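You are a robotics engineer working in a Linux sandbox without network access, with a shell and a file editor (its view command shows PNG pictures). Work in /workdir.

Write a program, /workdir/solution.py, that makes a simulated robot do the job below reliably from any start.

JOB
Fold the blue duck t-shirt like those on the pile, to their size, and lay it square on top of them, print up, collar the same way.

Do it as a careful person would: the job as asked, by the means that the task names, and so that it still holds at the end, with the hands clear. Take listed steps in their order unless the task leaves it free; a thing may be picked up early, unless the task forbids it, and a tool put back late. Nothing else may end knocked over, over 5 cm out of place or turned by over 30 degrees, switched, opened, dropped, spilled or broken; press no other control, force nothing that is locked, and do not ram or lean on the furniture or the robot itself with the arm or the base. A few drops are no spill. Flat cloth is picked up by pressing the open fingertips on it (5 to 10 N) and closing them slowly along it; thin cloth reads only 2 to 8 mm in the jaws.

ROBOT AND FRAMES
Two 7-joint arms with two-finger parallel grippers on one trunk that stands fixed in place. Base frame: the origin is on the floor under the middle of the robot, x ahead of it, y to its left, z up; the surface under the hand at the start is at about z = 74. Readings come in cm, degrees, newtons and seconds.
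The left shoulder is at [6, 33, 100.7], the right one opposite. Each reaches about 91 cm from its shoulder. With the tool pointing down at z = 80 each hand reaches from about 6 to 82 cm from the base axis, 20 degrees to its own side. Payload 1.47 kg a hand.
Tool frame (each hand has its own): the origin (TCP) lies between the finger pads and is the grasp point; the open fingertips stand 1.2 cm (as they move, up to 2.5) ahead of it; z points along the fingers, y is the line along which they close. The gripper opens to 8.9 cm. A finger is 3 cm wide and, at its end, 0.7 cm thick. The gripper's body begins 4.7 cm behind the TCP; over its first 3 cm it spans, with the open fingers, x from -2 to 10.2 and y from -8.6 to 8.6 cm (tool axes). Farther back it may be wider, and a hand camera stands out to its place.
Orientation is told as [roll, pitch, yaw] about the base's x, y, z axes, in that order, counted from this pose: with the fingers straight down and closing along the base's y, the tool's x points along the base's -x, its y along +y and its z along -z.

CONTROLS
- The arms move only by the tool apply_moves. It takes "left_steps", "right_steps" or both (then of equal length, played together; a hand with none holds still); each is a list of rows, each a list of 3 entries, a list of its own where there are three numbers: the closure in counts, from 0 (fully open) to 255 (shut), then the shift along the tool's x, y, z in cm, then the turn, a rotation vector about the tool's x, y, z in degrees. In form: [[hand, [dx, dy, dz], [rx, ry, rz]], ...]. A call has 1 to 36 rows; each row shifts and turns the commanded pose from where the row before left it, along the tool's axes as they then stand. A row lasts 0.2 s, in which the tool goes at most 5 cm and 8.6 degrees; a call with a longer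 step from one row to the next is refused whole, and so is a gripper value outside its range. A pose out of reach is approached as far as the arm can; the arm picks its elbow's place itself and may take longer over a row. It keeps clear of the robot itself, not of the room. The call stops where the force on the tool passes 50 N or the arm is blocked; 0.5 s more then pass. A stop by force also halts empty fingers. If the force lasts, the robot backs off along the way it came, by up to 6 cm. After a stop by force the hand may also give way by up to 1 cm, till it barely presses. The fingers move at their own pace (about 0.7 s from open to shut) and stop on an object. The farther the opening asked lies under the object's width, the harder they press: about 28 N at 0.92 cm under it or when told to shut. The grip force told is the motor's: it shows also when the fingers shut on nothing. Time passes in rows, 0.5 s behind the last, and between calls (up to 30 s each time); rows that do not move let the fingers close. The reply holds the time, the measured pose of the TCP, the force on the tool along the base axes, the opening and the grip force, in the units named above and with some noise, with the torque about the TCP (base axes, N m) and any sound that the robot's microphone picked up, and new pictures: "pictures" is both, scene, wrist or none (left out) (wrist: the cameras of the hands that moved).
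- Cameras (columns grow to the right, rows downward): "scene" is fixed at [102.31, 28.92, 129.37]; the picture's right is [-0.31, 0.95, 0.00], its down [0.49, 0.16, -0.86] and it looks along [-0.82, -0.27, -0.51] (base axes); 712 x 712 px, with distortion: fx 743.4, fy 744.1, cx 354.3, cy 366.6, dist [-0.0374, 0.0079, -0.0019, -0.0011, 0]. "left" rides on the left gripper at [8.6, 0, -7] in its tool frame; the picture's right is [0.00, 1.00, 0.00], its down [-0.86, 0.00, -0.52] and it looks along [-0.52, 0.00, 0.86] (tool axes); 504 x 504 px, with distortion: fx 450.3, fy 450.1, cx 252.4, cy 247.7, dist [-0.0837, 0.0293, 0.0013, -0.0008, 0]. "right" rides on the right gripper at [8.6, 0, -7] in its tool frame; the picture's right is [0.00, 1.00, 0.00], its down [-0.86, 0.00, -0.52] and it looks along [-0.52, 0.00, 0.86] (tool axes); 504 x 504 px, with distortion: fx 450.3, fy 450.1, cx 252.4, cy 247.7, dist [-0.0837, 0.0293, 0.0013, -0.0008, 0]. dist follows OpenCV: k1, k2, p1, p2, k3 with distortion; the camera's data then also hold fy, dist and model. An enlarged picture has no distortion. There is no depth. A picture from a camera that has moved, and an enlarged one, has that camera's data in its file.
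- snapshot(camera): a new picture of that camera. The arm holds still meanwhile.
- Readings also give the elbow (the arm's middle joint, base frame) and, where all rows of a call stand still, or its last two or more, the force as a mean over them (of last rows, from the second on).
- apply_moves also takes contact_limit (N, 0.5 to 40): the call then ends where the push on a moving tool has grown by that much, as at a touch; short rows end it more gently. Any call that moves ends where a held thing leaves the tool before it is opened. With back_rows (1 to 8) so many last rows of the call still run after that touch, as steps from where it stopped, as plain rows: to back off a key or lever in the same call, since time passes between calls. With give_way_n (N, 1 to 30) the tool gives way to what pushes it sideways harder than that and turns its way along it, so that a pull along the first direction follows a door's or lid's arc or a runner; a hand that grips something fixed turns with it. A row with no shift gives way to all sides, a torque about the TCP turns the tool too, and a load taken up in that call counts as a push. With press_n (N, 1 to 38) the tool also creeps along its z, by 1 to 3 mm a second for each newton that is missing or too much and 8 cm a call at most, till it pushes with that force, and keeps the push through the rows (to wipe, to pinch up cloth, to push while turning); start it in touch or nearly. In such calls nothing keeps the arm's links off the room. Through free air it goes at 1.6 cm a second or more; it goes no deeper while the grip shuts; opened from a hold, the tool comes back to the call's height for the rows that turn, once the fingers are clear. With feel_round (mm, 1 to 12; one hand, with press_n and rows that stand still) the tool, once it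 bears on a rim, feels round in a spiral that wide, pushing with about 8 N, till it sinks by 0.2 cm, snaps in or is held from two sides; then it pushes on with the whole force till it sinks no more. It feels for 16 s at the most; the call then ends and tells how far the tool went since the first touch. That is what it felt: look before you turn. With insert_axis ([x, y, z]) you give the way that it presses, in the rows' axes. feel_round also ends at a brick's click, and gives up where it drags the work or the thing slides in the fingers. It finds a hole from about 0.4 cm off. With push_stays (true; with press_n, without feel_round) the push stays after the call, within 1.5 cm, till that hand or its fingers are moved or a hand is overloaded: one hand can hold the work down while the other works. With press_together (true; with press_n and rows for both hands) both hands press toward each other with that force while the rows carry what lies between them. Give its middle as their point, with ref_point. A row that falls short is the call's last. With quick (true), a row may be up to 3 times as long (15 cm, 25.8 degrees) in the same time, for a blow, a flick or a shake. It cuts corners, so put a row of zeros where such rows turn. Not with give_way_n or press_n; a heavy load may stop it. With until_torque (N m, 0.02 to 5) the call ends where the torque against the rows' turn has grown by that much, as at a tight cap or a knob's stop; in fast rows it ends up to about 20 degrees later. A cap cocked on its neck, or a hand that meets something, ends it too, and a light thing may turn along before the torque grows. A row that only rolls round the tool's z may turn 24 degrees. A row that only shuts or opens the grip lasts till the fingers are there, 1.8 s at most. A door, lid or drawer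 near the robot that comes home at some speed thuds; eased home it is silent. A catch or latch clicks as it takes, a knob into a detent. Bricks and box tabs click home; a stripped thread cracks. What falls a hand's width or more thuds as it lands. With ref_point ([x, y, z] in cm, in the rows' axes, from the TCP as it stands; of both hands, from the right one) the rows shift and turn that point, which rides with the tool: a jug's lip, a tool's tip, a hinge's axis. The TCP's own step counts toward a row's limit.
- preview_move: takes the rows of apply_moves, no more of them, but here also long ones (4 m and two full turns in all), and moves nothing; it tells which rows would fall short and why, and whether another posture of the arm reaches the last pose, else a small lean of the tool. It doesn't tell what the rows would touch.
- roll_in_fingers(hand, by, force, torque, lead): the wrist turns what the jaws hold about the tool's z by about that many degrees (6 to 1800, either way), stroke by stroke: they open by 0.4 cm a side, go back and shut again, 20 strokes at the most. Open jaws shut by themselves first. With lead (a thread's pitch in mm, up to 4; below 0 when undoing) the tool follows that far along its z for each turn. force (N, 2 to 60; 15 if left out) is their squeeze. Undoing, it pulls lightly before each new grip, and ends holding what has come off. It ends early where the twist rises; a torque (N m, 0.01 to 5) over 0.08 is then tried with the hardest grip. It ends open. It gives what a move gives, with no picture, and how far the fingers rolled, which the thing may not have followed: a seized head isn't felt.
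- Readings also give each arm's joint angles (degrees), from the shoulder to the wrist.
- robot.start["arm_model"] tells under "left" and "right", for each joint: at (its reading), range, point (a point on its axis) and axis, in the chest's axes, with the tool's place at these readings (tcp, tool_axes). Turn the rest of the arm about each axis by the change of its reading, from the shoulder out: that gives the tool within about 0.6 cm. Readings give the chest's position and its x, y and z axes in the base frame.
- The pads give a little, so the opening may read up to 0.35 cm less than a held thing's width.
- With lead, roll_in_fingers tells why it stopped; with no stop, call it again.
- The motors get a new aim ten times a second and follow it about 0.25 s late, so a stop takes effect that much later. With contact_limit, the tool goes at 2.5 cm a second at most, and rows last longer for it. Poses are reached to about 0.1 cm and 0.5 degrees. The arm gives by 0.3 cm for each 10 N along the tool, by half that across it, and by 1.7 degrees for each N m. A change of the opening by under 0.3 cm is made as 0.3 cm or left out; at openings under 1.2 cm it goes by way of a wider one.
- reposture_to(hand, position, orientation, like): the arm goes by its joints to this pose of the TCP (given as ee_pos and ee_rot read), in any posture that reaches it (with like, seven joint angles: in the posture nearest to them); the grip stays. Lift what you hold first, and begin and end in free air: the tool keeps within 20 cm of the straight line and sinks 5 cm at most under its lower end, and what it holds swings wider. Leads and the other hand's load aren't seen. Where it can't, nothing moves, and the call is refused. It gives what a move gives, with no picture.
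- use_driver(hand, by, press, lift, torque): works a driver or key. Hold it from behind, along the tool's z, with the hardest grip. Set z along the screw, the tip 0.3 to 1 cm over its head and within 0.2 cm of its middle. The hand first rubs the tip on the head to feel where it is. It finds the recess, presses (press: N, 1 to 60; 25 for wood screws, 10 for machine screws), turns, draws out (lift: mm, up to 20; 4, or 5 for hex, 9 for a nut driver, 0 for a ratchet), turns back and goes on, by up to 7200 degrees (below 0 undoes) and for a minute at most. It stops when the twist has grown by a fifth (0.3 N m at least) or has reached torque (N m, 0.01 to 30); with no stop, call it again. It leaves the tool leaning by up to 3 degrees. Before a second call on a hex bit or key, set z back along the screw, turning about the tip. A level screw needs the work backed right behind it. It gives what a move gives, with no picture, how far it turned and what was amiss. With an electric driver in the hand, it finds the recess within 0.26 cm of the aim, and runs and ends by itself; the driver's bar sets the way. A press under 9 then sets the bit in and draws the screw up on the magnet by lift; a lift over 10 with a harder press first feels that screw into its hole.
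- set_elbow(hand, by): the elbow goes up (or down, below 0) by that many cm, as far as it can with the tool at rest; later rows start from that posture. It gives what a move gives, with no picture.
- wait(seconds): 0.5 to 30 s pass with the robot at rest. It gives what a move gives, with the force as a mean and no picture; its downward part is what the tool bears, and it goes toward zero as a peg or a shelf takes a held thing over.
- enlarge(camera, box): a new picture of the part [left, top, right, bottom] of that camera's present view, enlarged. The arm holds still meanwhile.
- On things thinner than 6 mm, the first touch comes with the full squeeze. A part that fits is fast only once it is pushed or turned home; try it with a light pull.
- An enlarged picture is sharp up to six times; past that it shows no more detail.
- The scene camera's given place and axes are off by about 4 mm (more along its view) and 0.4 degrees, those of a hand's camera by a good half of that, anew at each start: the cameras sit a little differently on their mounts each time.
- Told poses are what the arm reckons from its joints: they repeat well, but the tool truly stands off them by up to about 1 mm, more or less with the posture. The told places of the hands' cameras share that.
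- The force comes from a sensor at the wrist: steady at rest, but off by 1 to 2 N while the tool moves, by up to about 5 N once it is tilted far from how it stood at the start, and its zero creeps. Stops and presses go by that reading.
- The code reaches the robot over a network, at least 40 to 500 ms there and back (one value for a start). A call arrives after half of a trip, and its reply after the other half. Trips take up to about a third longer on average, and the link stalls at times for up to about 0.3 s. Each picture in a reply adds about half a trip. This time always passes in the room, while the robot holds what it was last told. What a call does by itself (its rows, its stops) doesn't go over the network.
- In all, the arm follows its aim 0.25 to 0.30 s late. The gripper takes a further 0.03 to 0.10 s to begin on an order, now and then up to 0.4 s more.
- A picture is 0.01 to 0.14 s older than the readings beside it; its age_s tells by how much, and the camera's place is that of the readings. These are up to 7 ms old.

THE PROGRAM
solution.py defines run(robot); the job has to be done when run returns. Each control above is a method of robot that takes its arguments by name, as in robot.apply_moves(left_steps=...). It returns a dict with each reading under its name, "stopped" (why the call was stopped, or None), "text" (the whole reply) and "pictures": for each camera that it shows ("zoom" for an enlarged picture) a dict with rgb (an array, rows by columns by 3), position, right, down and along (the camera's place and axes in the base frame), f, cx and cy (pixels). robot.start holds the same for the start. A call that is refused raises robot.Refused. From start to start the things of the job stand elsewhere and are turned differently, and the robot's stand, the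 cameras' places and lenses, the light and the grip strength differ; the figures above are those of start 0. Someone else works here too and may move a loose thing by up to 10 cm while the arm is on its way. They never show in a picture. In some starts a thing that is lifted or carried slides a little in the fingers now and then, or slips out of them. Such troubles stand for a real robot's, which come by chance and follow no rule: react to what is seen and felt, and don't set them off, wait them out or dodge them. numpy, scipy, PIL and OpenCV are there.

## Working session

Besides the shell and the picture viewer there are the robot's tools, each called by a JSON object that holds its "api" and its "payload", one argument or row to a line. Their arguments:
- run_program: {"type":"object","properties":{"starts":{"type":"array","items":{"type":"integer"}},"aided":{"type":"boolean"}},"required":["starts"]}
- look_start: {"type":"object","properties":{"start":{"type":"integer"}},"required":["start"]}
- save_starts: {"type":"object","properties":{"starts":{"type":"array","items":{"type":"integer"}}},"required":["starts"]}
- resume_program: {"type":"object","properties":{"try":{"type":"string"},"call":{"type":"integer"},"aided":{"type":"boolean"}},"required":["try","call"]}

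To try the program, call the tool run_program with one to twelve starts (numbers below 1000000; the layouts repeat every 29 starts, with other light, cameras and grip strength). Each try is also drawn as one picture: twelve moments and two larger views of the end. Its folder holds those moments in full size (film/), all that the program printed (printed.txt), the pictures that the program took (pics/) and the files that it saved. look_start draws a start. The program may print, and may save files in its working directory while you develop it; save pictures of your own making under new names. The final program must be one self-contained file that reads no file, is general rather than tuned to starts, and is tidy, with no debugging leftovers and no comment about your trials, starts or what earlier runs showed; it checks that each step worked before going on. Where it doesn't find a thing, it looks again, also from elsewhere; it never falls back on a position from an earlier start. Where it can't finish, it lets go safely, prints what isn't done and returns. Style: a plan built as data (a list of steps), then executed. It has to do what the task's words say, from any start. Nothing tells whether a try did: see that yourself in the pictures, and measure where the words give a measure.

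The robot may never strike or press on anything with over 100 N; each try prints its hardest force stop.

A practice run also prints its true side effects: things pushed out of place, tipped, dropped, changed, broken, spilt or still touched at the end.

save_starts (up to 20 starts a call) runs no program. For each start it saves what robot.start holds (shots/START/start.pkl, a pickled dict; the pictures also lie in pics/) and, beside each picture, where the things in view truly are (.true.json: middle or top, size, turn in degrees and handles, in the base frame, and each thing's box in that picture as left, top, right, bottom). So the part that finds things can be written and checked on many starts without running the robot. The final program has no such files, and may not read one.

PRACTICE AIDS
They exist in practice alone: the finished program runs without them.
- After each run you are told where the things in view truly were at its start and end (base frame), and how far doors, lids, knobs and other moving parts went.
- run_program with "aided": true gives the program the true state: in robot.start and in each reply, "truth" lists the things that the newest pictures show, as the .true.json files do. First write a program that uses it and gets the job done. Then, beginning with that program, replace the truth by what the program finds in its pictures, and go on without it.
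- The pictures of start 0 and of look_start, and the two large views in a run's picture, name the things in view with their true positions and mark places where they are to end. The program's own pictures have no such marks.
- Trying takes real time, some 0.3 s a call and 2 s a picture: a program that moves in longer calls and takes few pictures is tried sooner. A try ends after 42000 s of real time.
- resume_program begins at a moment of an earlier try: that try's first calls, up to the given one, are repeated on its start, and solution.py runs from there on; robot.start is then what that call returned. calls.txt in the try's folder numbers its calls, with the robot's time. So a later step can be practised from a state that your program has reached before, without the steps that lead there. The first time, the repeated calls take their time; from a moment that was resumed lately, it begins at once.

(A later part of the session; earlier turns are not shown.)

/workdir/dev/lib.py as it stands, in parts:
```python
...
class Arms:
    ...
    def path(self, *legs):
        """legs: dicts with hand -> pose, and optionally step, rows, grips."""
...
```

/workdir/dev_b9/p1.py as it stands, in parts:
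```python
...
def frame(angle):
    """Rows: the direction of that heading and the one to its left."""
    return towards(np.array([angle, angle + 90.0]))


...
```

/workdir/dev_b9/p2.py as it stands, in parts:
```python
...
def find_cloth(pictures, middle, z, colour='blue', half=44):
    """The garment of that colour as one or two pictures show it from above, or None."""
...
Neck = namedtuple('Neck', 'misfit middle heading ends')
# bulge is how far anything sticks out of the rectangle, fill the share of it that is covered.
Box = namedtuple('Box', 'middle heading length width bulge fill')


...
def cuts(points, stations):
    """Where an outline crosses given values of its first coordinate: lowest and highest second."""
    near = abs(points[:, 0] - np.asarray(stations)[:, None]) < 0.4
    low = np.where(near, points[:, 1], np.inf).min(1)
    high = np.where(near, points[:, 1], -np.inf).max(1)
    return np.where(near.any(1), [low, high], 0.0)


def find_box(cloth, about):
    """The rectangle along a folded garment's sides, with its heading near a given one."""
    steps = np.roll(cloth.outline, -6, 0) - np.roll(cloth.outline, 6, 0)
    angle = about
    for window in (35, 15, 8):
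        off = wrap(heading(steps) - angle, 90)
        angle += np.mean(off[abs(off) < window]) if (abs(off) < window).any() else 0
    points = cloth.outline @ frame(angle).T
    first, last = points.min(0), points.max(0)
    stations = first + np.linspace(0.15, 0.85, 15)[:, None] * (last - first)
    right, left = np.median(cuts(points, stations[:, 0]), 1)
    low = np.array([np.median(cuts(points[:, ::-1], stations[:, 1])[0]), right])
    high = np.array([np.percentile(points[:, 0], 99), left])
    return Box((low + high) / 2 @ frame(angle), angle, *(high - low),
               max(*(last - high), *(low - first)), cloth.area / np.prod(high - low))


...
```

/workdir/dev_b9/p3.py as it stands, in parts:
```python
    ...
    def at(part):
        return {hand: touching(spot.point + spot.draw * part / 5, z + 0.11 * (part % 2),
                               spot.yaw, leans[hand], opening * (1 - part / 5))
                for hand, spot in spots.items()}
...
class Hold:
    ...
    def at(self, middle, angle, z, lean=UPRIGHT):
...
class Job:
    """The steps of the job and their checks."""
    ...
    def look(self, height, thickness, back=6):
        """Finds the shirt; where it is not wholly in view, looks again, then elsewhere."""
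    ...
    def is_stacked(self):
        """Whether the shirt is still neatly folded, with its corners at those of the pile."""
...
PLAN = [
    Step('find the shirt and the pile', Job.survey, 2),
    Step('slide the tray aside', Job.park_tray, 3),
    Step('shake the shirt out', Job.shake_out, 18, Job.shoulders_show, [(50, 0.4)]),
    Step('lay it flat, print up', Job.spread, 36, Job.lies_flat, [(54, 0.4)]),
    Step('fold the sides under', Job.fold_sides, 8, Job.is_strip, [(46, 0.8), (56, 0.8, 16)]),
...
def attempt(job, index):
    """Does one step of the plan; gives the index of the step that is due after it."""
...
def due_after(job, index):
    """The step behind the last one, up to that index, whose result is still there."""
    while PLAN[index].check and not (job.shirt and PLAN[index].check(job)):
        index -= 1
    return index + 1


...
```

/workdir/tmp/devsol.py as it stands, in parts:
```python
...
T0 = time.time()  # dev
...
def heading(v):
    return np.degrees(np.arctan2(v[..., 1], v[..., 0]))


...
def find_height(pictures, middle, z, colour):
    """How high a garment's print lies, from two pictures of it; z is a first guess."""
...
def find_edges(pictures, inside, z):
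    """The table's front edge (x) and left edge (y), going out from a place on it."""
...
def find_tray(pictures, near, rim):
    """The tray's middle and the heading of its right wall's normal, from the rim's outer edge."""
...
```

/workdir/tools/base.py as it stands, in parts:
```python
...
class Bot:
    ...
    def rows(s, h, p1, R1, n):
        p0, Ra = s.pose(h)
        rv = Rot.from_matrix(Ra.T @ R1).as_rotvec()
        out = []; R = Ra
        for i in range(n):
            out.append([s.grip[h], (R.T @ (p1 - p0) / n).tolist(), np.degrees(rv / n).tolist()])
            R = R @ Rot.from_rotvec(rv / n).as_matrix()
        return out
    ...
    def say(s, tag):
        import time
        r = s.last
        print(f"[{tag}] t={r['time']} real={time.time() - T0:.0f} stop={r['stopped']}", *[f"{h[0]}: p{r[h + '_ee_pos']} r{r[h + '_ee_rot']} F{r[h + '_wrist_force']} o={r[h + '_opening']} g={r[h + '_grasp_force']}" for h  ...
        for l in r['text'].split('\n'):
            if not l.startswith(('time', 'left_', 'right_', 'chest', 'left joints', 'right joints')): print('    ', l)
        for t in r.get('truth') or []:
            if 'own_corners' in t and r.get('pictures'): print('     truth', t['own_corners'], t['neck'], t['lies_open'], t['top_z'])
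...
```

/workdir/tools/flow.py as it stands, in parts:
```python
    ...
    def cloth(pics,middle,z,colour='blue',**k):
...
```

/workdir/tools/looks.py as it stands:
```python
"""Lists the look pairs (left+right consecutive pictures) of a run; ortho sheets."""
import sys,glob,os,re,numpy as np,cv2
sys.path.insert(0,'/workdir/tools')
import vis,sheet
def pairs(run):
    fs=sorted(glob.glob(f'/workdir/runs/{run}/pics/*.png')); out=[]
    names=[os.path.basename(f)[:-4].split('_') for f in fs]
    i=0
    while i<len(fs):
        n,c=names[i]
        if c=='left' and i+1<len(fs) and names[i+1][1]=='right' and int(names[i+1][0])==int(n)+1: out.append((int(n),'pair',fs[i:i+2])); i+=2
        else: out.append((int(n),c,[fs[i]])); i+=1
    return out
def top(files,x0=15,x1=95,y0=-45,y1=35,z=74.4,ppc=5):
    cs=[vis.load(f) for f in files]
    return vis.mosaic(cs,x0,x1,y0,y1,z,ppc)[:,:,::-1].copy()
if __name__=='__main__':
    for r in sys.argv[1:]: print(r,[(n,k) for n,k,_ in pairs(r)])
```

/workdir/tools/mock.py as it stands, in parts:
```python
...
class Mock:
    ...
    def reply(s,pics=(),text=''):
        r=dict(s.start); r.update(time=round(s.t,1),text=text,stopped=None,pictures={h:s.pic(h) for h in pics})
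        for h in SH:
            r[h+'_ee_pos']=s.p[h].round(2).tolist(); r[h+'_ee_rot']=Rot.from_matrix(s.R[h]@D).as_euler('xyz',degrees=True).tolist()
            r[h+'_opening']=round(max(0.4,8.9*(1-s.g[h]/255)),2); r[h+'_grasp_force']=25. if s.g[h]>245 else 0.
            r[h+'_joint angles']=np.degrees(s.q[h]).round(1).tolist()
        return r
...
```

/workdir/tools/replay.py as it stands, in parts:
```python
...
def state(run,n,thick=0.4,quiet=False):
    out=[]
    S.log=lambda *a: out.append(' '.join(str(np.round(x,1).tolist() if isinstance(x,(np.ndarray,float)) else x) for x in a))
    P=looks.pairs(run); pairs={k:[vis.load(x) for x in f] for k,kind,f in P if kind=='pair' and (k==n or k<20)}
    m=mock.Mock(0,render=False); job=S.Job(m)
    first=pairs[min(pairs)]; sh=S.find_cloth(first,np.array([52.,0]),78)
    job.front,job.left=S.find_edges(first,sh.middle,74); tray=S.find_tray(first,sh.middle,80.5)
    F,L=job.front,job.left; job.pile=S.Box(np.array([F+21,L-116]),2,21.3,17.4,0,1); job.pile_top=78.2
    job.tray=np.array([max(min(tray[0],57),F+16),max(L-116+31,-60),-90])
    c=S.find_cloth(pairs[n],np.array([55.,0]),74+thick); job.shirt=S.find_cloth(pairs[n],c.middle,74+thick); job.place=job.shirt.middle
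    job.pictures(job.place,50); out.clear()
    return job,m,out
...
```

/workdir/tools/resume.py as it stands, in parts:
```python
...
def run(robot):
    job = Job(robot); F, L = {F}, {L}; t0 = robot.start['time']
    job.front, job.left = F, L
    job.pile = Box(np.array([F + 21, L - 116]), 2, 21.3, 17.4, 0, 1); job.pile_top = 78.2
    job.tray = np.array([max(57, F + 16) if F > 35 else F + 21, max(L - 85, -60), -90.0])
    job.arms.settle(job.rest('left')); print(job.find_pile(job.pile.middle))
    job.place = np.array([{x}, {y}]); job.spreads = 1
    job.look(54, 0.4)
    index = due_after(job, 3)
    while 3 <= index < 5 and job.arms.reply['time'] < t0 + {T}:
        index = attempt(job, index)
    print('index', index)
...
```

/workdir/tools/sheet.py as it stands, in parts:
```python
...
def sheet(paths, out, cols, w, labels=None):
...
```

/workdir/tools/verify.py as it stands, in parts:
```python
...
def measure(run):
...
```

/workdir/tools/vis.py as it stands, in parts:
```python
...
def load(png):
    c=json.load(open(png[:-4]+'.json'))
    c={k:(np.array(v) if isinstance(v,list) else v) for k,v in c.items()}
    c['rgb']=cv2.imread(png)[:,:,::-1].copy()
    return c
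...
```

View /workdir/tmp/v.png

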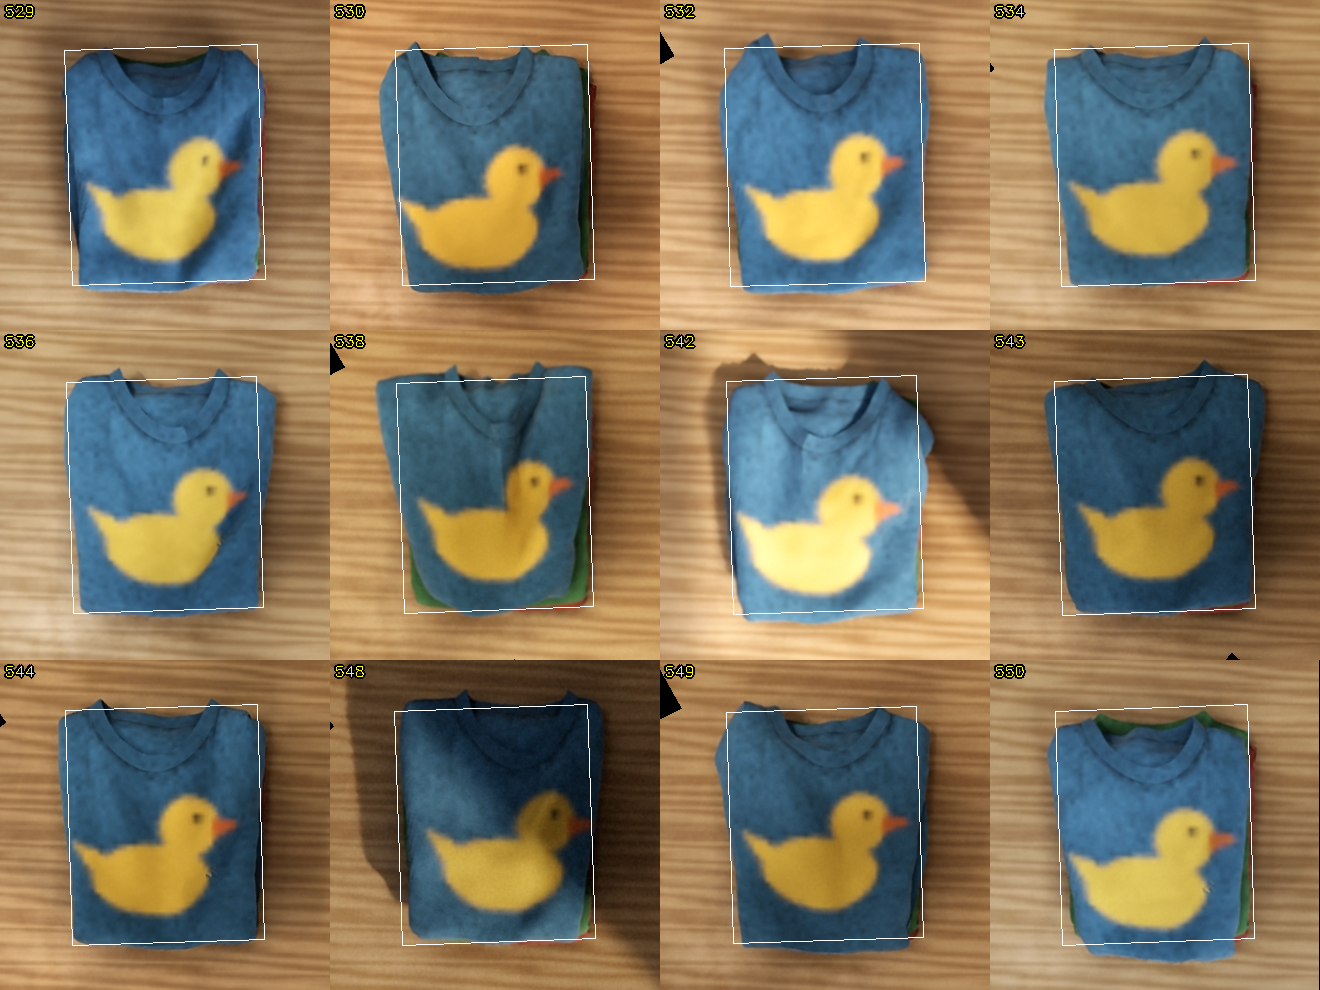

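```bash
cd /workdir && cat > tmp/w5.py <<'E'
import sys; sys.path[:0]=['/workdir/tools','/workdir']
import looks,sheet,vis,numpy as np,cv2,solution as S
def hit(c,z): return (c['position']+c['along']*(z-c['position'][2])/c['along'][2])[:2]
ims=[];labs=[]
for run in sys.argv[1:]:
    P=looks.pairs(run); rows=[]
    for n,k,f in P[::-1][:14]:
        cs=[vis.load(x) for x in f]; at=np.mean([hit(c,76) for c in cs],0)
        z=79.4 if at[1]<-55 else 75.0
        sh=S.find_cloth(cs,at,z)
        if sh is None or sh.area<280 or not sh.whole: continue
        h=15 if sh.area<500 else 26 if sh.area<900 else 32
        x,y=sh.middle
        rows.append((looks.top(f,x-h,x+h,y-h,y+h,z=z,ppc=int(380/2/h)+1),f'{run[9:]} #{n}'))
        if len(rows)==4: break
    for im,l in rows[::-1]: ims.append(im); labs.append(l)
sheet.sheet(ims,'tmp/a.png',4,380,labs)
E
python tmp/w5.py 032_start538 032_start543 032_start542; ls runs/032_start538/film
```

```text
00_0s.png
01_24s.png
02_41s.png
03_67s.png
04_92s.png
05_123s.png
06_151s.png
07_191s.png
08_228s.png
09_283s.png
10_342s.png
11_425s.png
```

View /workdir/tmp/a.png

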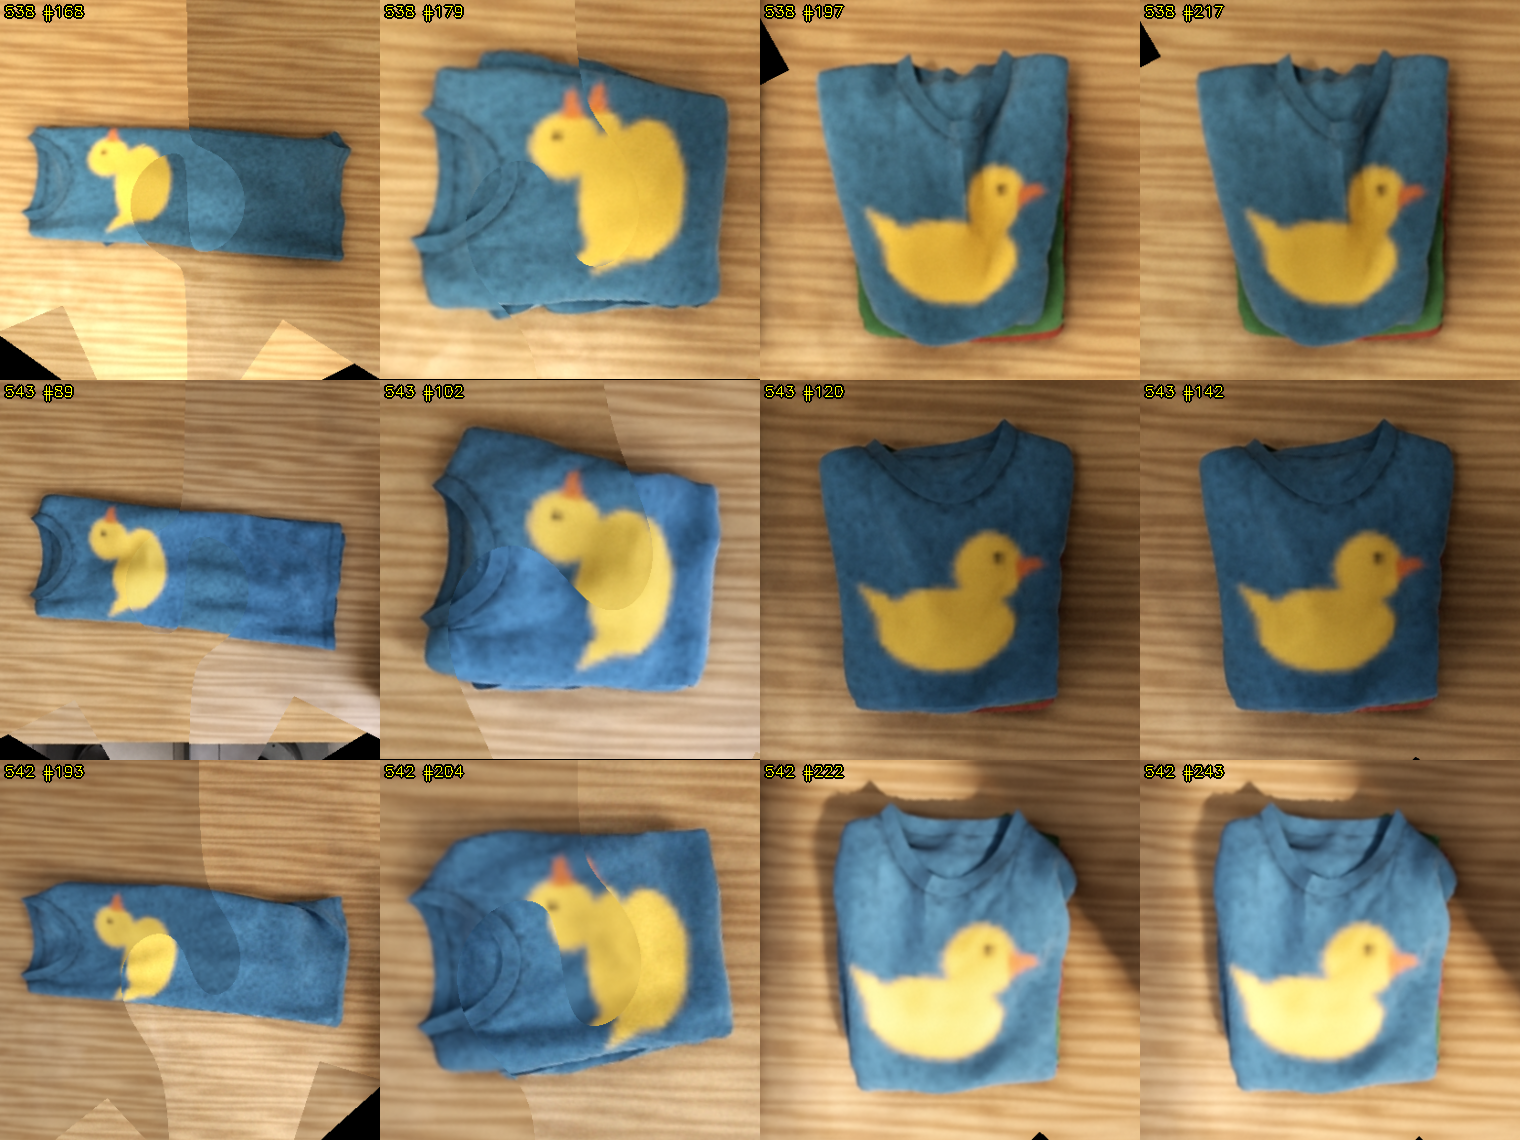

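View /workdir/runs/032_start538/film.png

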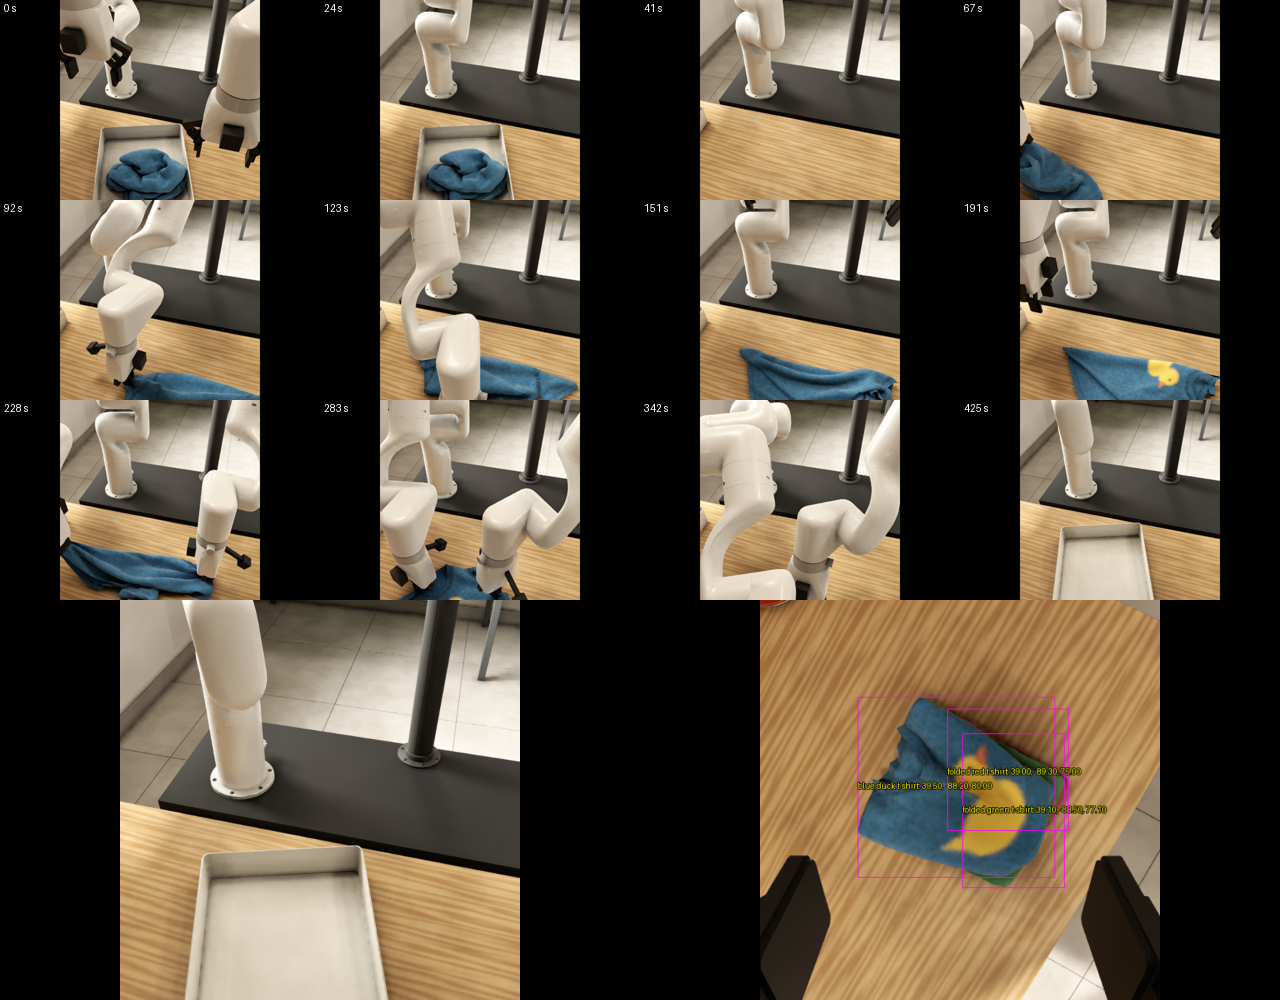

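```bash
cd /workdir && cat > tmp/w6.py <<'E'
import sys,os,pickle,io,contextlib; sys.path[:0]=['/workdir/tools','/workdir','/workdir/tmp']
import looks,vis,verify,numpy as np,cv2,solution as S
from multiprocessing import Pool
def shape(c,about):
    b=S.find_box(c,about); p=(c.outline-b.middle)@S.frame(b.heading).T
    lo,hi=S.cuts(p,np.array([-.4,-.35,.3,.35])*b.length); w=hi-lo
    corners=np.array([[-.5,-.5],[-.5,.5]])*[b.length,b.width]
    gap=S.KDTree(p).query(corners)[0]
    return dict(taper=w[2:].mean()-w[:2].mean(),w0=w[0],w3=w[3],gap=gap.max(),bfill=c.area/np.prod(np.ptp(p,axis=0)),bw=np.ptp(p[:,1]),bulge=b.bulge)
def one(run):
    o=io.StringIO()
    try:
        with contextlib.redirect_stdout(o): f,pile,z,g=verify.measure(run)
    except Exception as e: return None
    sh=S.find_cloth([vis.load(f)],pile.middle,z+1.65); gr=S.find_cloth([vis.load(g)],pile.middle,z,'green')
    return run,shape(sh,pile.heading),shape(gr,pile.heading),sh,pile
if __name__=='__main__':
    runs=[r for r in sorted(os.listdir('runs')) if r[:3] in ('023','028','031','027','032')]
    with Pool(2) as p: R=[x for x in p.map(one,runs,2) if x]
    pickle.dump(R,open('tmp/w6.pkl','wb'))
    fmt=lambda d:' '.join(f'{k} {v:5.2f}' for k,v in d.items())
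    for r,a,g,*_ in sorted(R,key=lambda x:x[1]['taper']): print(r,fmt(a))
    print('green',fmt({k:np.mean([x[2][k] for x in R]) for k in R[0][2]}))
E
python tmp/w6.py; grep -c "on the pile: the result\|still neat" runs/*/printed.txt | grep -v ":0"; grep -n "" runs/032_start538/calls.txt | tail -32
```

```text
031_start463 taper  0.66 w0 16.13 w3 16.71 gap  1.36 bfill  0.86 bw 18.92 bulge  1.05
031_start438 taper  0.71 w0 16.89 w3 17.32 gap  1.38 bfill  0.88 bw 17.88 bulge  0.66
027_start308 taper  1.05 w0 16.06 w3 16.93 gap  0.99 bfill  0.88 bw 17.92 bulge  0.49
028_start406 taper  1.07 w0 16.39 w3 17.14 gap  1.20 bfill  0.88 bw 17.84 bulge  0.78
031_start455 taper  1.22 w0 16.01 w3 17.27 gap  1.19 bfill  0.91 bw 17.55 bulge  0.27
031_start436 taper  1.24 w0 16.24 w3 17.51 gap  1.36 bfill  0.90 bw 18.04 bulge  0.32
023_start206 taper  1.25 w0 16.29 w3 17.54 gap  1.34 bfill  0.90 bw 17.87 bulge  0.72
027_start304 taper  1.26 w0 16.03 w3 17.41 gap  1.13 bfill  0.89 bw 17.49 bulge  0.36
023_start213 taper  1.38 w0 15.53 w3 16.87 gap  1.35 bfill  0.90 bw 16.98 bulge  0.50
031_start453 taper  1.40 w0 16.63 w3 17.75 gap  1.39 bfill  0.87 bw 18.57 bulge  0.77
028_start417 taper  1.41 w0 15.90 w3 17.26 gap  1.05 bfill  0.88 bw 17.64 bulge  0.44
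028_start411 taper  1.47 w0 15.66 w3 17.05 gap  1.35 bfill  0.87 bw 17.89 bulge  0.46
023_start220 taper  1.49 w0 15.66 w3 17.24 gap  1.78 bfill  0.91 bw 17.60 bulge  0.27
028_start429 taper  1.50 w0 16.67 w3 18.22 gap  1.50 bfill  0.89 bw 18.38 bulge  1.05
032_start532 taper  1.51 w0 16.66 w3 17.93 gap  1.08 bfill  0.85 bw 18.83 bulge  0.63
023_start205 taper  1.70 w0 15.43 w3 17.20 gap  1.77 bfill  0.88 bw 17.57 bulge  0.29
031_start452 taper  1.72 w0 15.94 w3 17.53 gap  1.05 bfill  0.88 bw 18.02 bulge  0.52
027_start317 taper  1.72 w0 16.48 w3 18.09 gap  1.62 bfill  0.85 bw 18.97 bulge  0.64
027_start312 taper  1.82 w0 16.00 w3 17.72 gap  1.38 bfill  0.88 bw 18.28 bulge  0.47
032_start542 taper  1.83 w0 16.00 w3 17.36 gap  1.63 bfill  0.86 bw 18.88 bulge  1.19
027_start301 taper  1.89 w0 15.23 w3 17.27 gap  1.26 bfill  0.89 bw 17.34 bulge  0.56
027_start306 taper  1.93 w0 15.52 w3 17.54 gap  1.32 bfill  0.87 bw 17.79 bulge  0.67
032_start529 taper  1.94 w0 15.99 w3 17.94 gap  1.28 bfill  0.90 bw 18.08 bulge  0.60
023_start231 taper  1.99 w0 15.94 w3 17.91 gap  1.47 bfill  0.86 bw 18.80 bulge  0.74
031_start477 taper  2.00 w0 15.71 w3 17.79 gap  1.40 bfill  0.88 bw 17.85 bulge  0.55
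032_start544 taper  2.02 w0 16.46 w3 18.50 gap  1.16 bfill  0.90 bw 18.51 bulge  0.49
031_start441 taper  2.08 w0 15.04 w3 17.30 gap  1.33 bfill  0.88 bw 17.44 bulge  0.67
028_start430 taper  2.10 w0 16.15 w3 18.20 gap  1.47 bfill  0.89 bw 18.41 bulge  0.45
027_start316 taper  2.15 w0 16.85 w3 19.09 gap  2.26 bfill  0.88 bw 19.67 bulge  0.46
023_start218 taper  2.20 w0 15.82 w3 18.03 gap  1.23 bfill  0.88 bw 18.14 bulge  0.67
032_start534 taper  2.28 w0 16.03 w3 18.22 gap  1.25 bfill  0.89 bw 18.55 bulge  0.60
023_start215 taper  2.31 w0 16.05 w3 18.28 gap  1.05 bfill  0.84 bw 18.37 bulge  1.02
031_start444 taper  2.36 w0 15.45 w3 17.93 gap  1.30 bfill  0.88 bw 17.97 bulge  0.63
028_start431 taper  2.38 w0 16.11 w3 18.29 gap  1.75 bfill  0.84 bw 19.13 bulge  0.71
027_start294 taper  2.39 w0 15.99 w3 18.24 gap  1.45 bfill  0.85 bw 18.49 bulge  0.70
032_start530 taper  2.40 w0 15.67 w3 18.02 gap  1.65 bfill  0.87 bw 18.27 bulge  0.74
023_start209 taper  2.45 w0 16.84 w3 19.36 gap  1.62 bfill  0.87 bw 19.45 bulge  0.89
028_start408 taper  2.50 w0 15.92 w3 18.42 gap  1.54 bfill  0.89 bw 18.57 bulge  0.53
023_start204 taper  2.56 w0 15.73 w3 18.27 gap  1.42 bfill  0.88 bw 18.34 bulge  1.09
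027_start297 taper  2.58 w0 16.02 w3 18.78 gap  1.50 bfill  0.86 bw 18.94 bulge  0.71
032_start548 taper  2.59 w0 15.51 w3 18.24 gap  1.73 bfill  0.88 bw 18.25 bulge  0.61
031_start440 taper  2.66 w0 15.49 w3 18.39 gap  1.64 bfill  0.84 bw 18.43 bulge  0.99
027_start295 taper  2.68 w0 15.41 w3 18.03 gap  2.44 bfill  0.85 bw 18.48 bulge  0.44
028_start425 taper  2.74 w0 16.12 w3 19.03 gap  1.31 bfill  0.87 bw 19.09 bulge  1.04
031_start448 taper  2.82 w0 14.83 w3 17.91 gap  2.17 bfill  0.85 bw 18.00 bulge  1.21
032_start536 taper  2.85 w0 16.00 w3 18.94 gap  1.18 bfill  0.87 bw 19.02 bulge  0.89
028_start426 taper  2.86 w0 16.22 w3 19.01 gap  1.74 bfill  0.84 bw 20.05 bulge  1.01
028_start421 taper  3.00 w0 15.94 w3 19.03 gap  1.14 bfill  0.86 bw 19.07 bulge  0.92
023_start212 taper  3.00 w0 15.63 w3 18.76 gap  2.06 bfill  0.88 bw 18.78 bulge  0.45
023_start203 taper  3.00 w0 14.95 w3 18.06 gap  1.99 bfill  0.86 bw 18.23 bulge  0.76
032_start543 taper  3.09 w0 16.38 w3 19.56 gap  1.15 bfill  0.84 bw 19.62 bulge  1.45
027_start311 taper  3.13 w0 15.83 w3 18.88 gap  1.75 bfill  0.86 bw 19.13 bulge  0.79
028_start410 taper  3.21 w0 15.87 w3 19.18 gap  1.83 bfill  0.85 bw 19.29 bulge  1.00
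032_start550 taper  3.32 w0 14.31 w3 17.87 gap  2.48 bfill  0.86 bw 18.07 bulge  0.95
032_start549 taper  3.47 w0 15.24 w3 18.76 gap  1.86 bfill  0.85 bw 19.10 bulge  1.02
031_start437 taper  3.60 w0 16.13 w3 19.88 gap  1.92 bfill  0.85 bw 19.96 bulge  1.19
023_start211 taper  3.91 w0 16.02 w3 20.01 gap  1.52 bfill  0.83 bw 20.01 bulge  1.20
032_start538 taper  5.46 w0 13.12 w3 18.95 gap  2.85 bfill  0.81 bw 19.25 bulge  1.27
green taper  1.15 w0 16.67 w3 17.92 gap  1.47 bfill  0.92 bw 18.01 bulge  0.32
runs/027_start303/printed.txt:1
runs/028_start419/printed.txt:1
runs/028_start426/printed.txt:1
148:148 363.6 s snapshot
149:149 366.1 s reposture_to
150:150 366.4 s snapshot
151:151 369.0 s reposture_to
152:152 369.3 s snapshot
153:153 374.2 s reposture_to
154:154 377.3 s apply_moves
155:155 385.1 s apply_moves
156:156 390.6 s apply_moves
157:157 391.6 s reposture_to
158:158 393.7 s reposture_to
159:159 394.6 s apply_moves
160:160 394.8 s snapshot
161:161 396.3 s reposture_to
162:162 398.1 s reposture_to
163:163 399.0 s apply_moves
164:164 399.2 s snapshot
165:165 400.8 s reposture_to
166:166 402.8 s reposture_to
167:167 404.3 s apply_moves
168:168 407.1 s apply_moves
169:169 408.4 s apply_moves
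170:170 413.2 s apply_moves
171:171 415.3 s reposture_to
172:172 416.8 s reposture_to
173:173 418.3 s apply_moves
174:174 418.5 s snapshot
175:175 418.9 s snapshot
176:176 421.7 s reposture_to
177:177 423.9 s reposture_to
178:178 424.9 s apply_moves
179:179 425.2 s snapshot
```

```bash
cd /workdir && python - <<'E'
p='dev/p2.py'; s=open(p).read()
def rep(old,new):
    global s
    assert s.count(old)==1,old
    s=s.replace(old,new)
rep("""# bulge is how far anything sticks out of the rectangle, fill the share of it that is covered.
Box = namedtuple('Box', 'middle heading length width bulge fill')
""","""# bulge is how far anything sticks out of the rectangle, fill the share of it that is covered,
# taper how much the garment's width changes along its length.
Box = namedtuple('Box', 'middle heading length width bulge fill taper')
""")
rep("""    right, left = np.median(cuts(points, stations[:, 0]), 1)
""","""    sides = cuts(points, stations[:, 0])
    right, left = np.median(sides, 1)
""")
rep("""               max(*(last - high), *(low - first)), cloth.area / np.prod(high - low))
""","""               max(*(last - high), *(low - first)), cloth.area / np.prod(high - low),
               np.ptp(sides[1] - sides[0]))
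""")
open(p,'w').write(s)
E
sed -i 's/,2,21.3,17.4,0,1)/,2,21.3,17.4,0,1,0)/' tools/replay.py; sed -i 's/, 2, 21.3, 17.4, 0, 1)/, 2, 21.3, 17.4, 0, 1, 0)/' tools/resume.py
cat dev/p?.py > tmp/devsol.py
cat > tmp/w7.py <<'E'
import sys,pickle; sys.path[:0]=['/workdir/tools','/workdir','/workdir/tmp']
import vis,looks,numpy as np,solution,devsol as S
S.log=lambda *a:None
R=pickle.load(open('tmp/w6.pkl','rb'))
print('final',sorted((round(float(S.find_box(sh,p.heading).taper),1),r[9:]) for r,_,_,sh,p in R)[-10:])
out={'strip':[],'packet':[]}
for x in pickle.load(open('tmp/w3.pkl','rb')):
    for k,(n,b,f) in x[4].items():
        sh=S.find_cloth([vis.load(q) for q in f],b.middle,74+(1.2 if k=='packet' else .8))
        out[k].append((round(float(S.find_box(sh,b.heading).taper),1),x[1][9:]))
for k,v in out.items(): print(k,len(v),sorted(v)[-10:])
P={n:f for n,k,f in looks.pairs('032_start538')}
for n in (197,217):
    sh=S.find_cloth([vis.load(q) for q in P[n]],np.array([39.,-88]),79.4); print(n,S.find_box(sh,2))
E
python tmp/w7.py; grep "on the pile" runs/027_start303/printed.txt runs/028_start419/printed.txt | cut -c1-150; sed -n '/def is_folded/,/def is_stacked/p' dev/p3.py
```

```text
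final [(3.2, '311'), (3.2, '410'), (3.4, '426'), (3.4, '549'), (3.6, '204'), (3.6, '437'), (3.8, '211'), (3.9, '297'), (4.1, '203'), (5.5, '538')]
strip 44 [(2.5, '211'), (2.5, '444'), (2.7, '441'), (2.9, '437'), (3.0, '410'), (3.1, '297'), (3.3, '311'), (3.4, '429'), (3.6, '304'), (3.6, '408')]
packet 45 [(3.5, '421'), (3.5, '437'), (3.6, '205'), (3.7, '316'), (3.9, '213'), (4.1, '203'), (4.1, '317'), (4.2, '426'), (4.3, '204'), (4.8, '294')]
197 Box(middle=array([ 39.51155179, -87.93497065]), heading=np.float64(5.060747196679403), length=np.float64(21.62758050641477), width=np.float64(17.18958649831019), bulge=np.float64(1.2219511567432306), fill=np.float64(0.9474965444785843), taper=np.float64(5.390776602568934))
217 Box(middle=array([ 39.52805306, -87.92274653]), heading=np.float64(4.473051138666747), length=np.float64(21.632335509316395), width=np.float64(17.063178803088363), bulge=np.float64(1.1976029262588668), fill=np.float64(0.9546869677734218), taper=np.float64(5.540836368463275))
runs/027_start303/printed.txt:Not done: shake the shirt out; lay it flat, print up; fold the sides under; fold it in half; lay it on the pile; slide t
runs/028_start419/printed.txt:Not done: shake the shirt out; lay it flat, print up; fold the sides under; fold it in half; lay it on the pile; slide t
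    def is_folded(self, length, slack):
        """Whether the shirt is a full rectangle of the pile's width, with the print on top and
        the collar in the middle of one end."""
        box = self.box = find_box(self.shirt, self.heading)
        log('box', *box[:4], 'bulge', float(box.bulge), 'fill', round(box.fill, 2), 'duck', frame(box.heading) @ (self.shirt.duck.mean(0) - box.middle) if len(self.shirt.duck) else None)  # dev
        if len(self.shirt.duck) < 58 * PPC ** 2:
            return False
        collar = frame(box.heading) @ (self.shirt.duck.mean(0) - box.middle) + PRINT_TO_COLLAR
        return (abs(box.width - self.pile.width) < TOLERANCE + slack
                and abs(box.length - length) < TOLERANCE + slack
                and box.bulge < 1.5 + slack and box.fill > 0.88 - 0.04 * slack
                and norm(collar - [box.length / 2, 0]) < TOLERANCE)

    def is_strip(self):
        return self.is_folded(BODY_LENGTH + 0.5, 1.0)

    def is_packet(self):
        return self.is_folded(self.pile.length, 1.0)

    def is_stacked(self):
```

```bash
cd /workdir && python - <<'E'
p='dev/p3.py'; s=open(p).read()
old="""                and box.bulge < 1.5 + slack and box.fill > 0.88 - 0.04 * slack
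"""
new=old+"""                and box.taper < 4.5 + slack / 2
"""
assert s.count(old)==1
open(p,'w').write(s.replace(old,new))
E
cat dev/p?.py > tmp/devsol.py; python tools/final.py; diff dev_b9/solution.py solution.py; mkdir -p dev_b10; cp solution.py dev/p?.py dev_b10/
cat > tmp/w8.py <<'E'
import sys; sys.path[:0]=['/workdir/tools','/workdir','/workdir/tmp']
import vis,looks,numpy as np,devsol as S
S.log=lambda *a:None
L=looks.pairs('032_start538'); print([(n,k) for n,k,_ in L])
P={n:[vis.load(q) for q in f] for n,k,f in L if k=='pair' or (k=='right' and n>0)}
pairs=[n for n,k,_ in L if k=='pair']
sh=S.find_cloth(P[pairs[0]],np.array([52.,0]),78); F,Lf=S.find_edges(P[pairs[0]],sh.middle,74)
home=S.find_tray(P[pairs[1]],sh.middle,80.5)
singles=[n for n,k,_ in L if k=='right' and 179<n<192]; print(singles)
pics=[P[n][0] for n in singles[-2:]]; near=np.array([39.,-88.5])
z=S.find_height(pics,near,78,'green'); top=S.find_cloth(pics,near,z,'green')
pile=S.find_box(top,S.heading(top.middle-top.duck.mean(0))); pat=(top.duck-top.duck.mean(0))[::20]@S.frame(pile.heading).T
goal=np.array([max(min(home[0],57),F+16),max(pile.middle[1]+31,-60)])
k=[n for n,kk,_ in L if n>25][0]; tray=S.find_tray(P[k],goal,80.5)
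print(F,Lf,home,tray,pile,z)
src=open('/workdir/tmp/devsol.py').read()
src+=f'''

def run(robot):
    job = Job(robot)
    job.front, job.left = {float(F)}, {float(Lf)}
    job.pile = Box(np.array({pile.middle.tolist()}), *{[float(v) for v in pile[1:]]}); job.pile_top = {float(z)+.45}
    job.pattern = np.array({pat.round(2).tolist()})
    job.tray, job.tray_home = np.array({tray.tolist()}), np.array({home.tolist()})
    job.place, job.heading, job.spreads = job.pile.middle, job.pile.heading, 1
    for view in PLAN[6].views:
        job.look(*view)
        print('stacked', job.is_stacked(), job.box)
    index = due_after(job, 6)
    print('due', index)
    while index < 7 and time.time() - T0 < 2700:
        index = attempt(job, index)
    print('index', index)
'''
open('/workdir/solution.py','w').write(src)
E
python tmp/w8.py; python -c "import ast;ast.parse(open('/workdir/solution.py').read())"
```

```text
1443 lines
550,551c550,552
< # bulge is how far anything sticks out of the rectangle, fill the share of it that is covered.
< Box = namedtuple('Box', 'middle heading length width bulge fill')
---
> # bulge is how far anything sticks out of the rectangle, fill the share of it that is covered,
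> # taper how much the garment's width changes along its length.
> Box = namedtuple('Box', 'middle heading length width bulge fill taper')
613c614,615
<     right, left = np.median(cuts(points, stations[:, 0]), 1)
---
>     sides = cuts(points, stations[:, 0])
>     right, left = np.median(sides, 1)
617c619,620
<                max(*(last - high), *(low - first)), cloth.area / np.prod(high - low))
---
>                max(*(last - high), *(low - first)), cloth.area / np.prod(high - low),
>                np.ptp(sides[1] - sides[0]))
1326a1330
>                 and box.taper < 4.5 + slack / 2
[(0, 'left'), (0, 'right'), (0, 'scene'), (4, 'pair'), (8, 'right'), (10, 'right'), (13, 'right'), (18, 'pair'), (33, 'right'), (37, 'right'), (44, 'left'), (44, 'right'), (51, 'left'), (51, 'right'), (63, 'pair'), (69, 'pair'), (76, 'left'), (76, 'right'), (87, 'pair'), (92, 'pair'), (100, 'left'), (100, 'right'), (110, 'pair'), (115, 'left'), (117, 'right'), (123, 'left'), (123, 'right'), (133, 'pair'), (145, 'pair'), (157, 'pair'), (168, 'pair'), (179, 'pair'), (184, 'right'), (186, 'right'), (188, 'right'), (197, 'right'), (201, 'right'), (212, 'pair'), (217, 'right')]
[184, 186, 188]
17.882435993975903 26.8086015938755 [ 42.33243599 -12.36639841 -71.5       ] [ 42.33243599 -57.23371399 -90.5       ] Box(middle=array([ 38.89389724, -88.23371399]), heading=np.float64(2.019419800750651), length=np.float64(20.877685590320855), width=np.float64(17.168740463455933), bulge=np.float64(0.20526387786362932), fill=np.float64(0.9586585816871017), taper=np.float64(0.9208628615577084)) 78.19713943664209
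```

{"api": "resume_program", "payload": {
  "try": "032_start538",
  "call": 156,
  "aided": false
}}

```text
start 538: the program ran to its end; ended at 401 s after 8 calls; force stops 0; side effects: none; picture: runs/033_start538/film.png
truly, at the start (base frame, cm): blue duck t-shirt middle [42.4, -11.3, 77.5], its own corners (two of the hem, then the upper outer ends) [[46.5, -12.8, 74.6], [40.6, -13.6, 74.5], [35.2, -17.0, 74.5], [45.8, -6.2, 74.5]], the middle of its top edge [36.5, -11.6, 76.6], 20% lying open; washing tray middle [42.6, -12.3, 77.2], turned -71.0 degrees
truly, at the end (base frame, cm): blue duck t-shirt middle [39.5, -88.2, 80.0], its own corners (two of the hem, then the upper outer ends) [[47.0, -83.8, 78.7], [46.1, -94.4, 79.0], [46.4, -84.3, 79.5], [47.6, -89.6, 79.3]], the middle of its top edge [49.6, -88.6, 78.3], 25% lying open
stacked False Box(middle=array([ 39.48318614, -87.94913779]), heading=np.float64(4.4035917301239875), length=np.float64(21.409595993032184), width=np.float64(16.924090965669933), bulge=np.float64(1.1974111370975749), fill=np.float64(0.9539609358649965), taper=np.float64(5.425670192580341))
stacked False Box(middle=array([ 39.57992697, -87.96632028]), heading=np.float64(4.134234607656694), length=np.float64(21.097062921422665), width=np.float64(16.784802457006364), bulge=np.float64(1.1686848707175272), fill=np.float64(0.9656249967368377), taper=np.float64(5.120168655124161))
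due 2
index 2
```

```bash
cd /workdir && tail -16 solution.py | cut -c1-140; ls -la --time-style=full-iso runs/033_start538 | head; cat runs/033_start538/log.txt | cut -c1-160 | head -20
```

```text
def run(robot):
    job = Job(robot)
    job.front, job.left = 17.882435993975903, 26.8086015938755
    job.pile = Box(np.array([38.89389723677483, -88.23371399175879]), *[2.019419800750651, 20.877685590320855, 17.168740463455933, 0.2052638
    job.pattern = np.array([[-4.59, 0.29], [-4.49, -0.33], [-4.4, 2.16], [-4.38, -0.71], [-4.29, 1.78], [-4.28, -1.47], [-4.19, 1.03], [-4.1
    job.tray, job.tray_home = np.array([42.332435993975906, -57.23371399175879, -90.5]), np.array([42.332435993975906, -12.3663984061245, -7
    job.place, job.heading, job.spreads = job.pile.middle, job.pile.heading, 1
    for view in PLAN[6].views:
        job.look(*view)
        print('stacked', job.is_stacked(), job.box)
    index = due_after(job, 6)
    print('due', index)
    while index < 7 and time.time() - T0 < 2700:
        index = attempt(job, index)
    print('index', index)
total 1196
drwxr-xr-x   4 agent agent    4096 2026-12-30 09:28:14.343552058 +0000 .
drwxr-xr-x 162 agent agent    4096 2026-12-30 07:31:33.147866474 +0000 ..
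-rw-r--r--   1 agent agent    3733 1970-01-01 00:00:00.000000000 +0000 calls.txt
drwxr-xr-x   2 agent agent    4096 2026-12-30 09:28:14.319552059 +0000 film
-rw-r--r--   1 agent agent 1112242 1970-01-01 00:00:00.000000000 +0000 film.png
-rw-r--r--   1 agent agent    1426 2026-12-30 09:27:01.467555331 +0000 log.txt
drwxr-xr-x   2 agent agent    4096 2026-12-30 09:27:01.118142044 +0000 pics
-rw-r--r--   1 agent agent     595 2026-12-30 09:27:01.467555331 +0000 printed.txt
-rw-r--r--   1 agent agent   81329 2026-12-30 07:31:33.156350236 +0000 solution.py
  settle t=391.6 real=6880  L [36.1 42.0 112.4] Fz0 o=8.89 j[-16 -30   0 119   0  91   0] R [19.4 -82.3 101.2] Fz0 o=2.99 j[-24  11 -55 102   9  72   7]
  settle t=393.7 real=6890  L [36.1 42.0 112.4] Fz0 o=8.89 j[-16 -30   0 119   0  91   0] R [32.9 -88.2 114.0] Fz0 o=2.99 j[-66   5  -1  95  11  52  -7]
   t=395.1 real=6897  L [35.9 42.0 112.4] Fz0 o=8.89 j[-16 -31  -1 119   0  91   0] R [32.9 -88.3 114.0] Fz0 o=8.89 j[-66   5  -1  94  11  52  -8]
look [40.0, -87.8] area 346 duck 81 True
follow [0.0, 0.0]
box [39.5, -87.9] 4.4 21.4 16.9 bulge 1.2 fill 1.0 duck [-3.6, -0.3]
  settle t=396.8 real=6906  L [36.0 42.0 112.4] Fz0 o=8.89 j[-16 -30   0 119   0  91   0] R [32.9 -88.3 114.0] Fz0 o=8.89 j[-66   5  -1  94  11  52  -8]
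  settle t=398.8 real=6916  L [36.0 42.0 112.4] Fz0 o=8.89 j[-16 -30   0 119   0  91   0] R [24.1 -87.9 123.8] Fz1 o=8.89 j[-71  -1  -8  87  22  63 -12]
   t=400.5 real=6924  L [36.0 42.0 112.5] Fz0 o=8.89 j[-16 -30  -1 119   0  91   0] R [24.0 -87.7 124.1] Fz0 o=8.89 j[-71  -1  -8  87  22  64 -12]
look [40.0, -87.9] area 342 duck 81 True
follow [-0.4, 0.0]
box [39.6, -88.0] 4.1 21.1 16.8 bulge 1.2 fill 1.0 duck [-3.4, -0.4]
box [39.6, -88.0] 4.1 21.1 16.8 bulge 1.2 fill 1.0 duck [-3.4, -0.4]
box [39.6, -88.0] 4.1 21.1 16.8 bulge 1.2 fill 1.0 duck [-3.4, -0.4]
box [39.6, -88.0] 4.1 21.1 16.8 bulge 1.2 fill 1.0 duck [-3.4, -0.4]
neck 10.6 [50.1, -88.2] 2.8
neck 10.6 [50.1, -88.2] 2.8
```

```bash
cd /workdir && python - <<'E'
s=open('solution.py').read()
tail=s[s.rindex('\ndef run(robot):'):]
tail=tail.replace("while index < 7 and time.time() - T0 < 2700:\n        index = attempt(job, index)",
 "while index < len(PLAN) and time.time() - T0 < 7800:\n        print('step', PLAN[index].name, job.arms.reply['time'])\n        index = attempt(job, index)")
assert '7800' in tail
open('solution.py','w').write(open('dev_b10/solution.py').read()+'\nimport time\nT0 = time.time()\n'+tail+"    print(job.box, job.pile, job.tray, job.tray_home)\n")
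E
tail -9 solution.py | cut -c1-140; python -c "import sys; sys.path.insert(0,'/workdir'); import solution"
```

```text
        job.look(*view)
        print('stacked', job.is_stacked(), job.box)
    index = due_after(job, 6)
    print('due', index)
    while index < len(PLAN) and time.time() - T0 < 7800:
        print('step', PLAN[index].name, job.arms.reply['time'])
        index = attempt(job, index)
    print('index', index)
    print(job.box, job.pile, job.tray, job.tray_home)
```

{"api": "resume_program", "payload": {
  "try": "032_start538",
  "call": 156,
  "aided": false
}}

```text
start 538: the program ran to its end; ended at 645 s after 109 calls; force stops 0; side effects: none; picture: runs/034_start538/film.png
truly, at the start (base frame, cm): blue duck t-shirt middle [42.4, -11.3, 77.5], its own corners (two of the hem, then the upper outer ends) [[46.5, -12.8, 74.6], [40.6, -13.6, 74.5], [35.2, -17.0, 74.5], [45.8, -6.2, 74.5]], the middle of its top edge [36.5, -11.6, 76.6], 20% lying open; washing tray middle [42.6, -12.3, 77.2], turned -71.0 degrees
truly, at the end (base frame, cm): blue duck t-shirt middle [38.2, -88.1, 79.6], its own corners (two of the hem, then the upper outer ends) [[45.5, -86.0, 78.5], [46.7, -92.3, 79.7], [43.2, -83.1, 80.6], [45.1, -90.9, 79.0]], the middle of its top edge [49.2, -88.3, 78.5], 27% lying open; folded green t-shirt middle [39.1, -88.5, 77.1], turned -89.0 degrees; folded red t-shirt middle [39.0, -89.3, 75.0], turned -91.0 degrees
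stacked False Box(middle=array([ 39.46132271, -87.93616574]), heading=np.float64(4.806315704226399), length=np.float64(21.4064736261112), width=np.float64(16.899323422737027), bulge=np.float64(1.2870035792163463), fill=np.float64(0.9564918257421392), taper=np.float64(5.443960895877126))
stacked False Box(middle=array([ 39.58916202, -87.97123867]), heading=np.float64(4.380396582144928), length=np.float64(21.14929994937304), width=np.float64(16.80154070588199), bulge=np.float64(1.1857577040898946), fill=np.float64(0.963247752247324), taper=np.float64(5.092771551855364))
due 2
step shake the shirt out 398.9
shake the shirt out: the result does not look right
step shake the shirt out 445.8
step lay it flat, print up 489.6
step fold the sides under 514.5
step fold it in half 545.4
step lay it on the pile 573.6
step slide the tray back 613.9
step see that the pile is still neat 637.4
index 9
Box(middle=array([ 39.09536606, -87.87979079]), heading=np.float64(5.730338734874389), length=np.float64(21.896021029308045), width=np.float64(17.849617496766456), bulge=np.float64(0.7694958550556805), fill=np.float64(0.9450904675259285), taper=np.float64(2.966921480188674)) Box(middle=array([ 38.91174503, -88.26952352]), heading=np.float64(2.0902718212955893), length=np.float64(20.91396502696933), width=np.float64(17.243883665460345), bulge=np.float64(0.1874078573219542), fill=np.float64(0.9567679895708204), taper=np.float64(0.9197802150254972)) [ 42.33243599 -12.36639841 -71.5       ] [ 42.33243599 -12.36639841 -71.5       ]
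```

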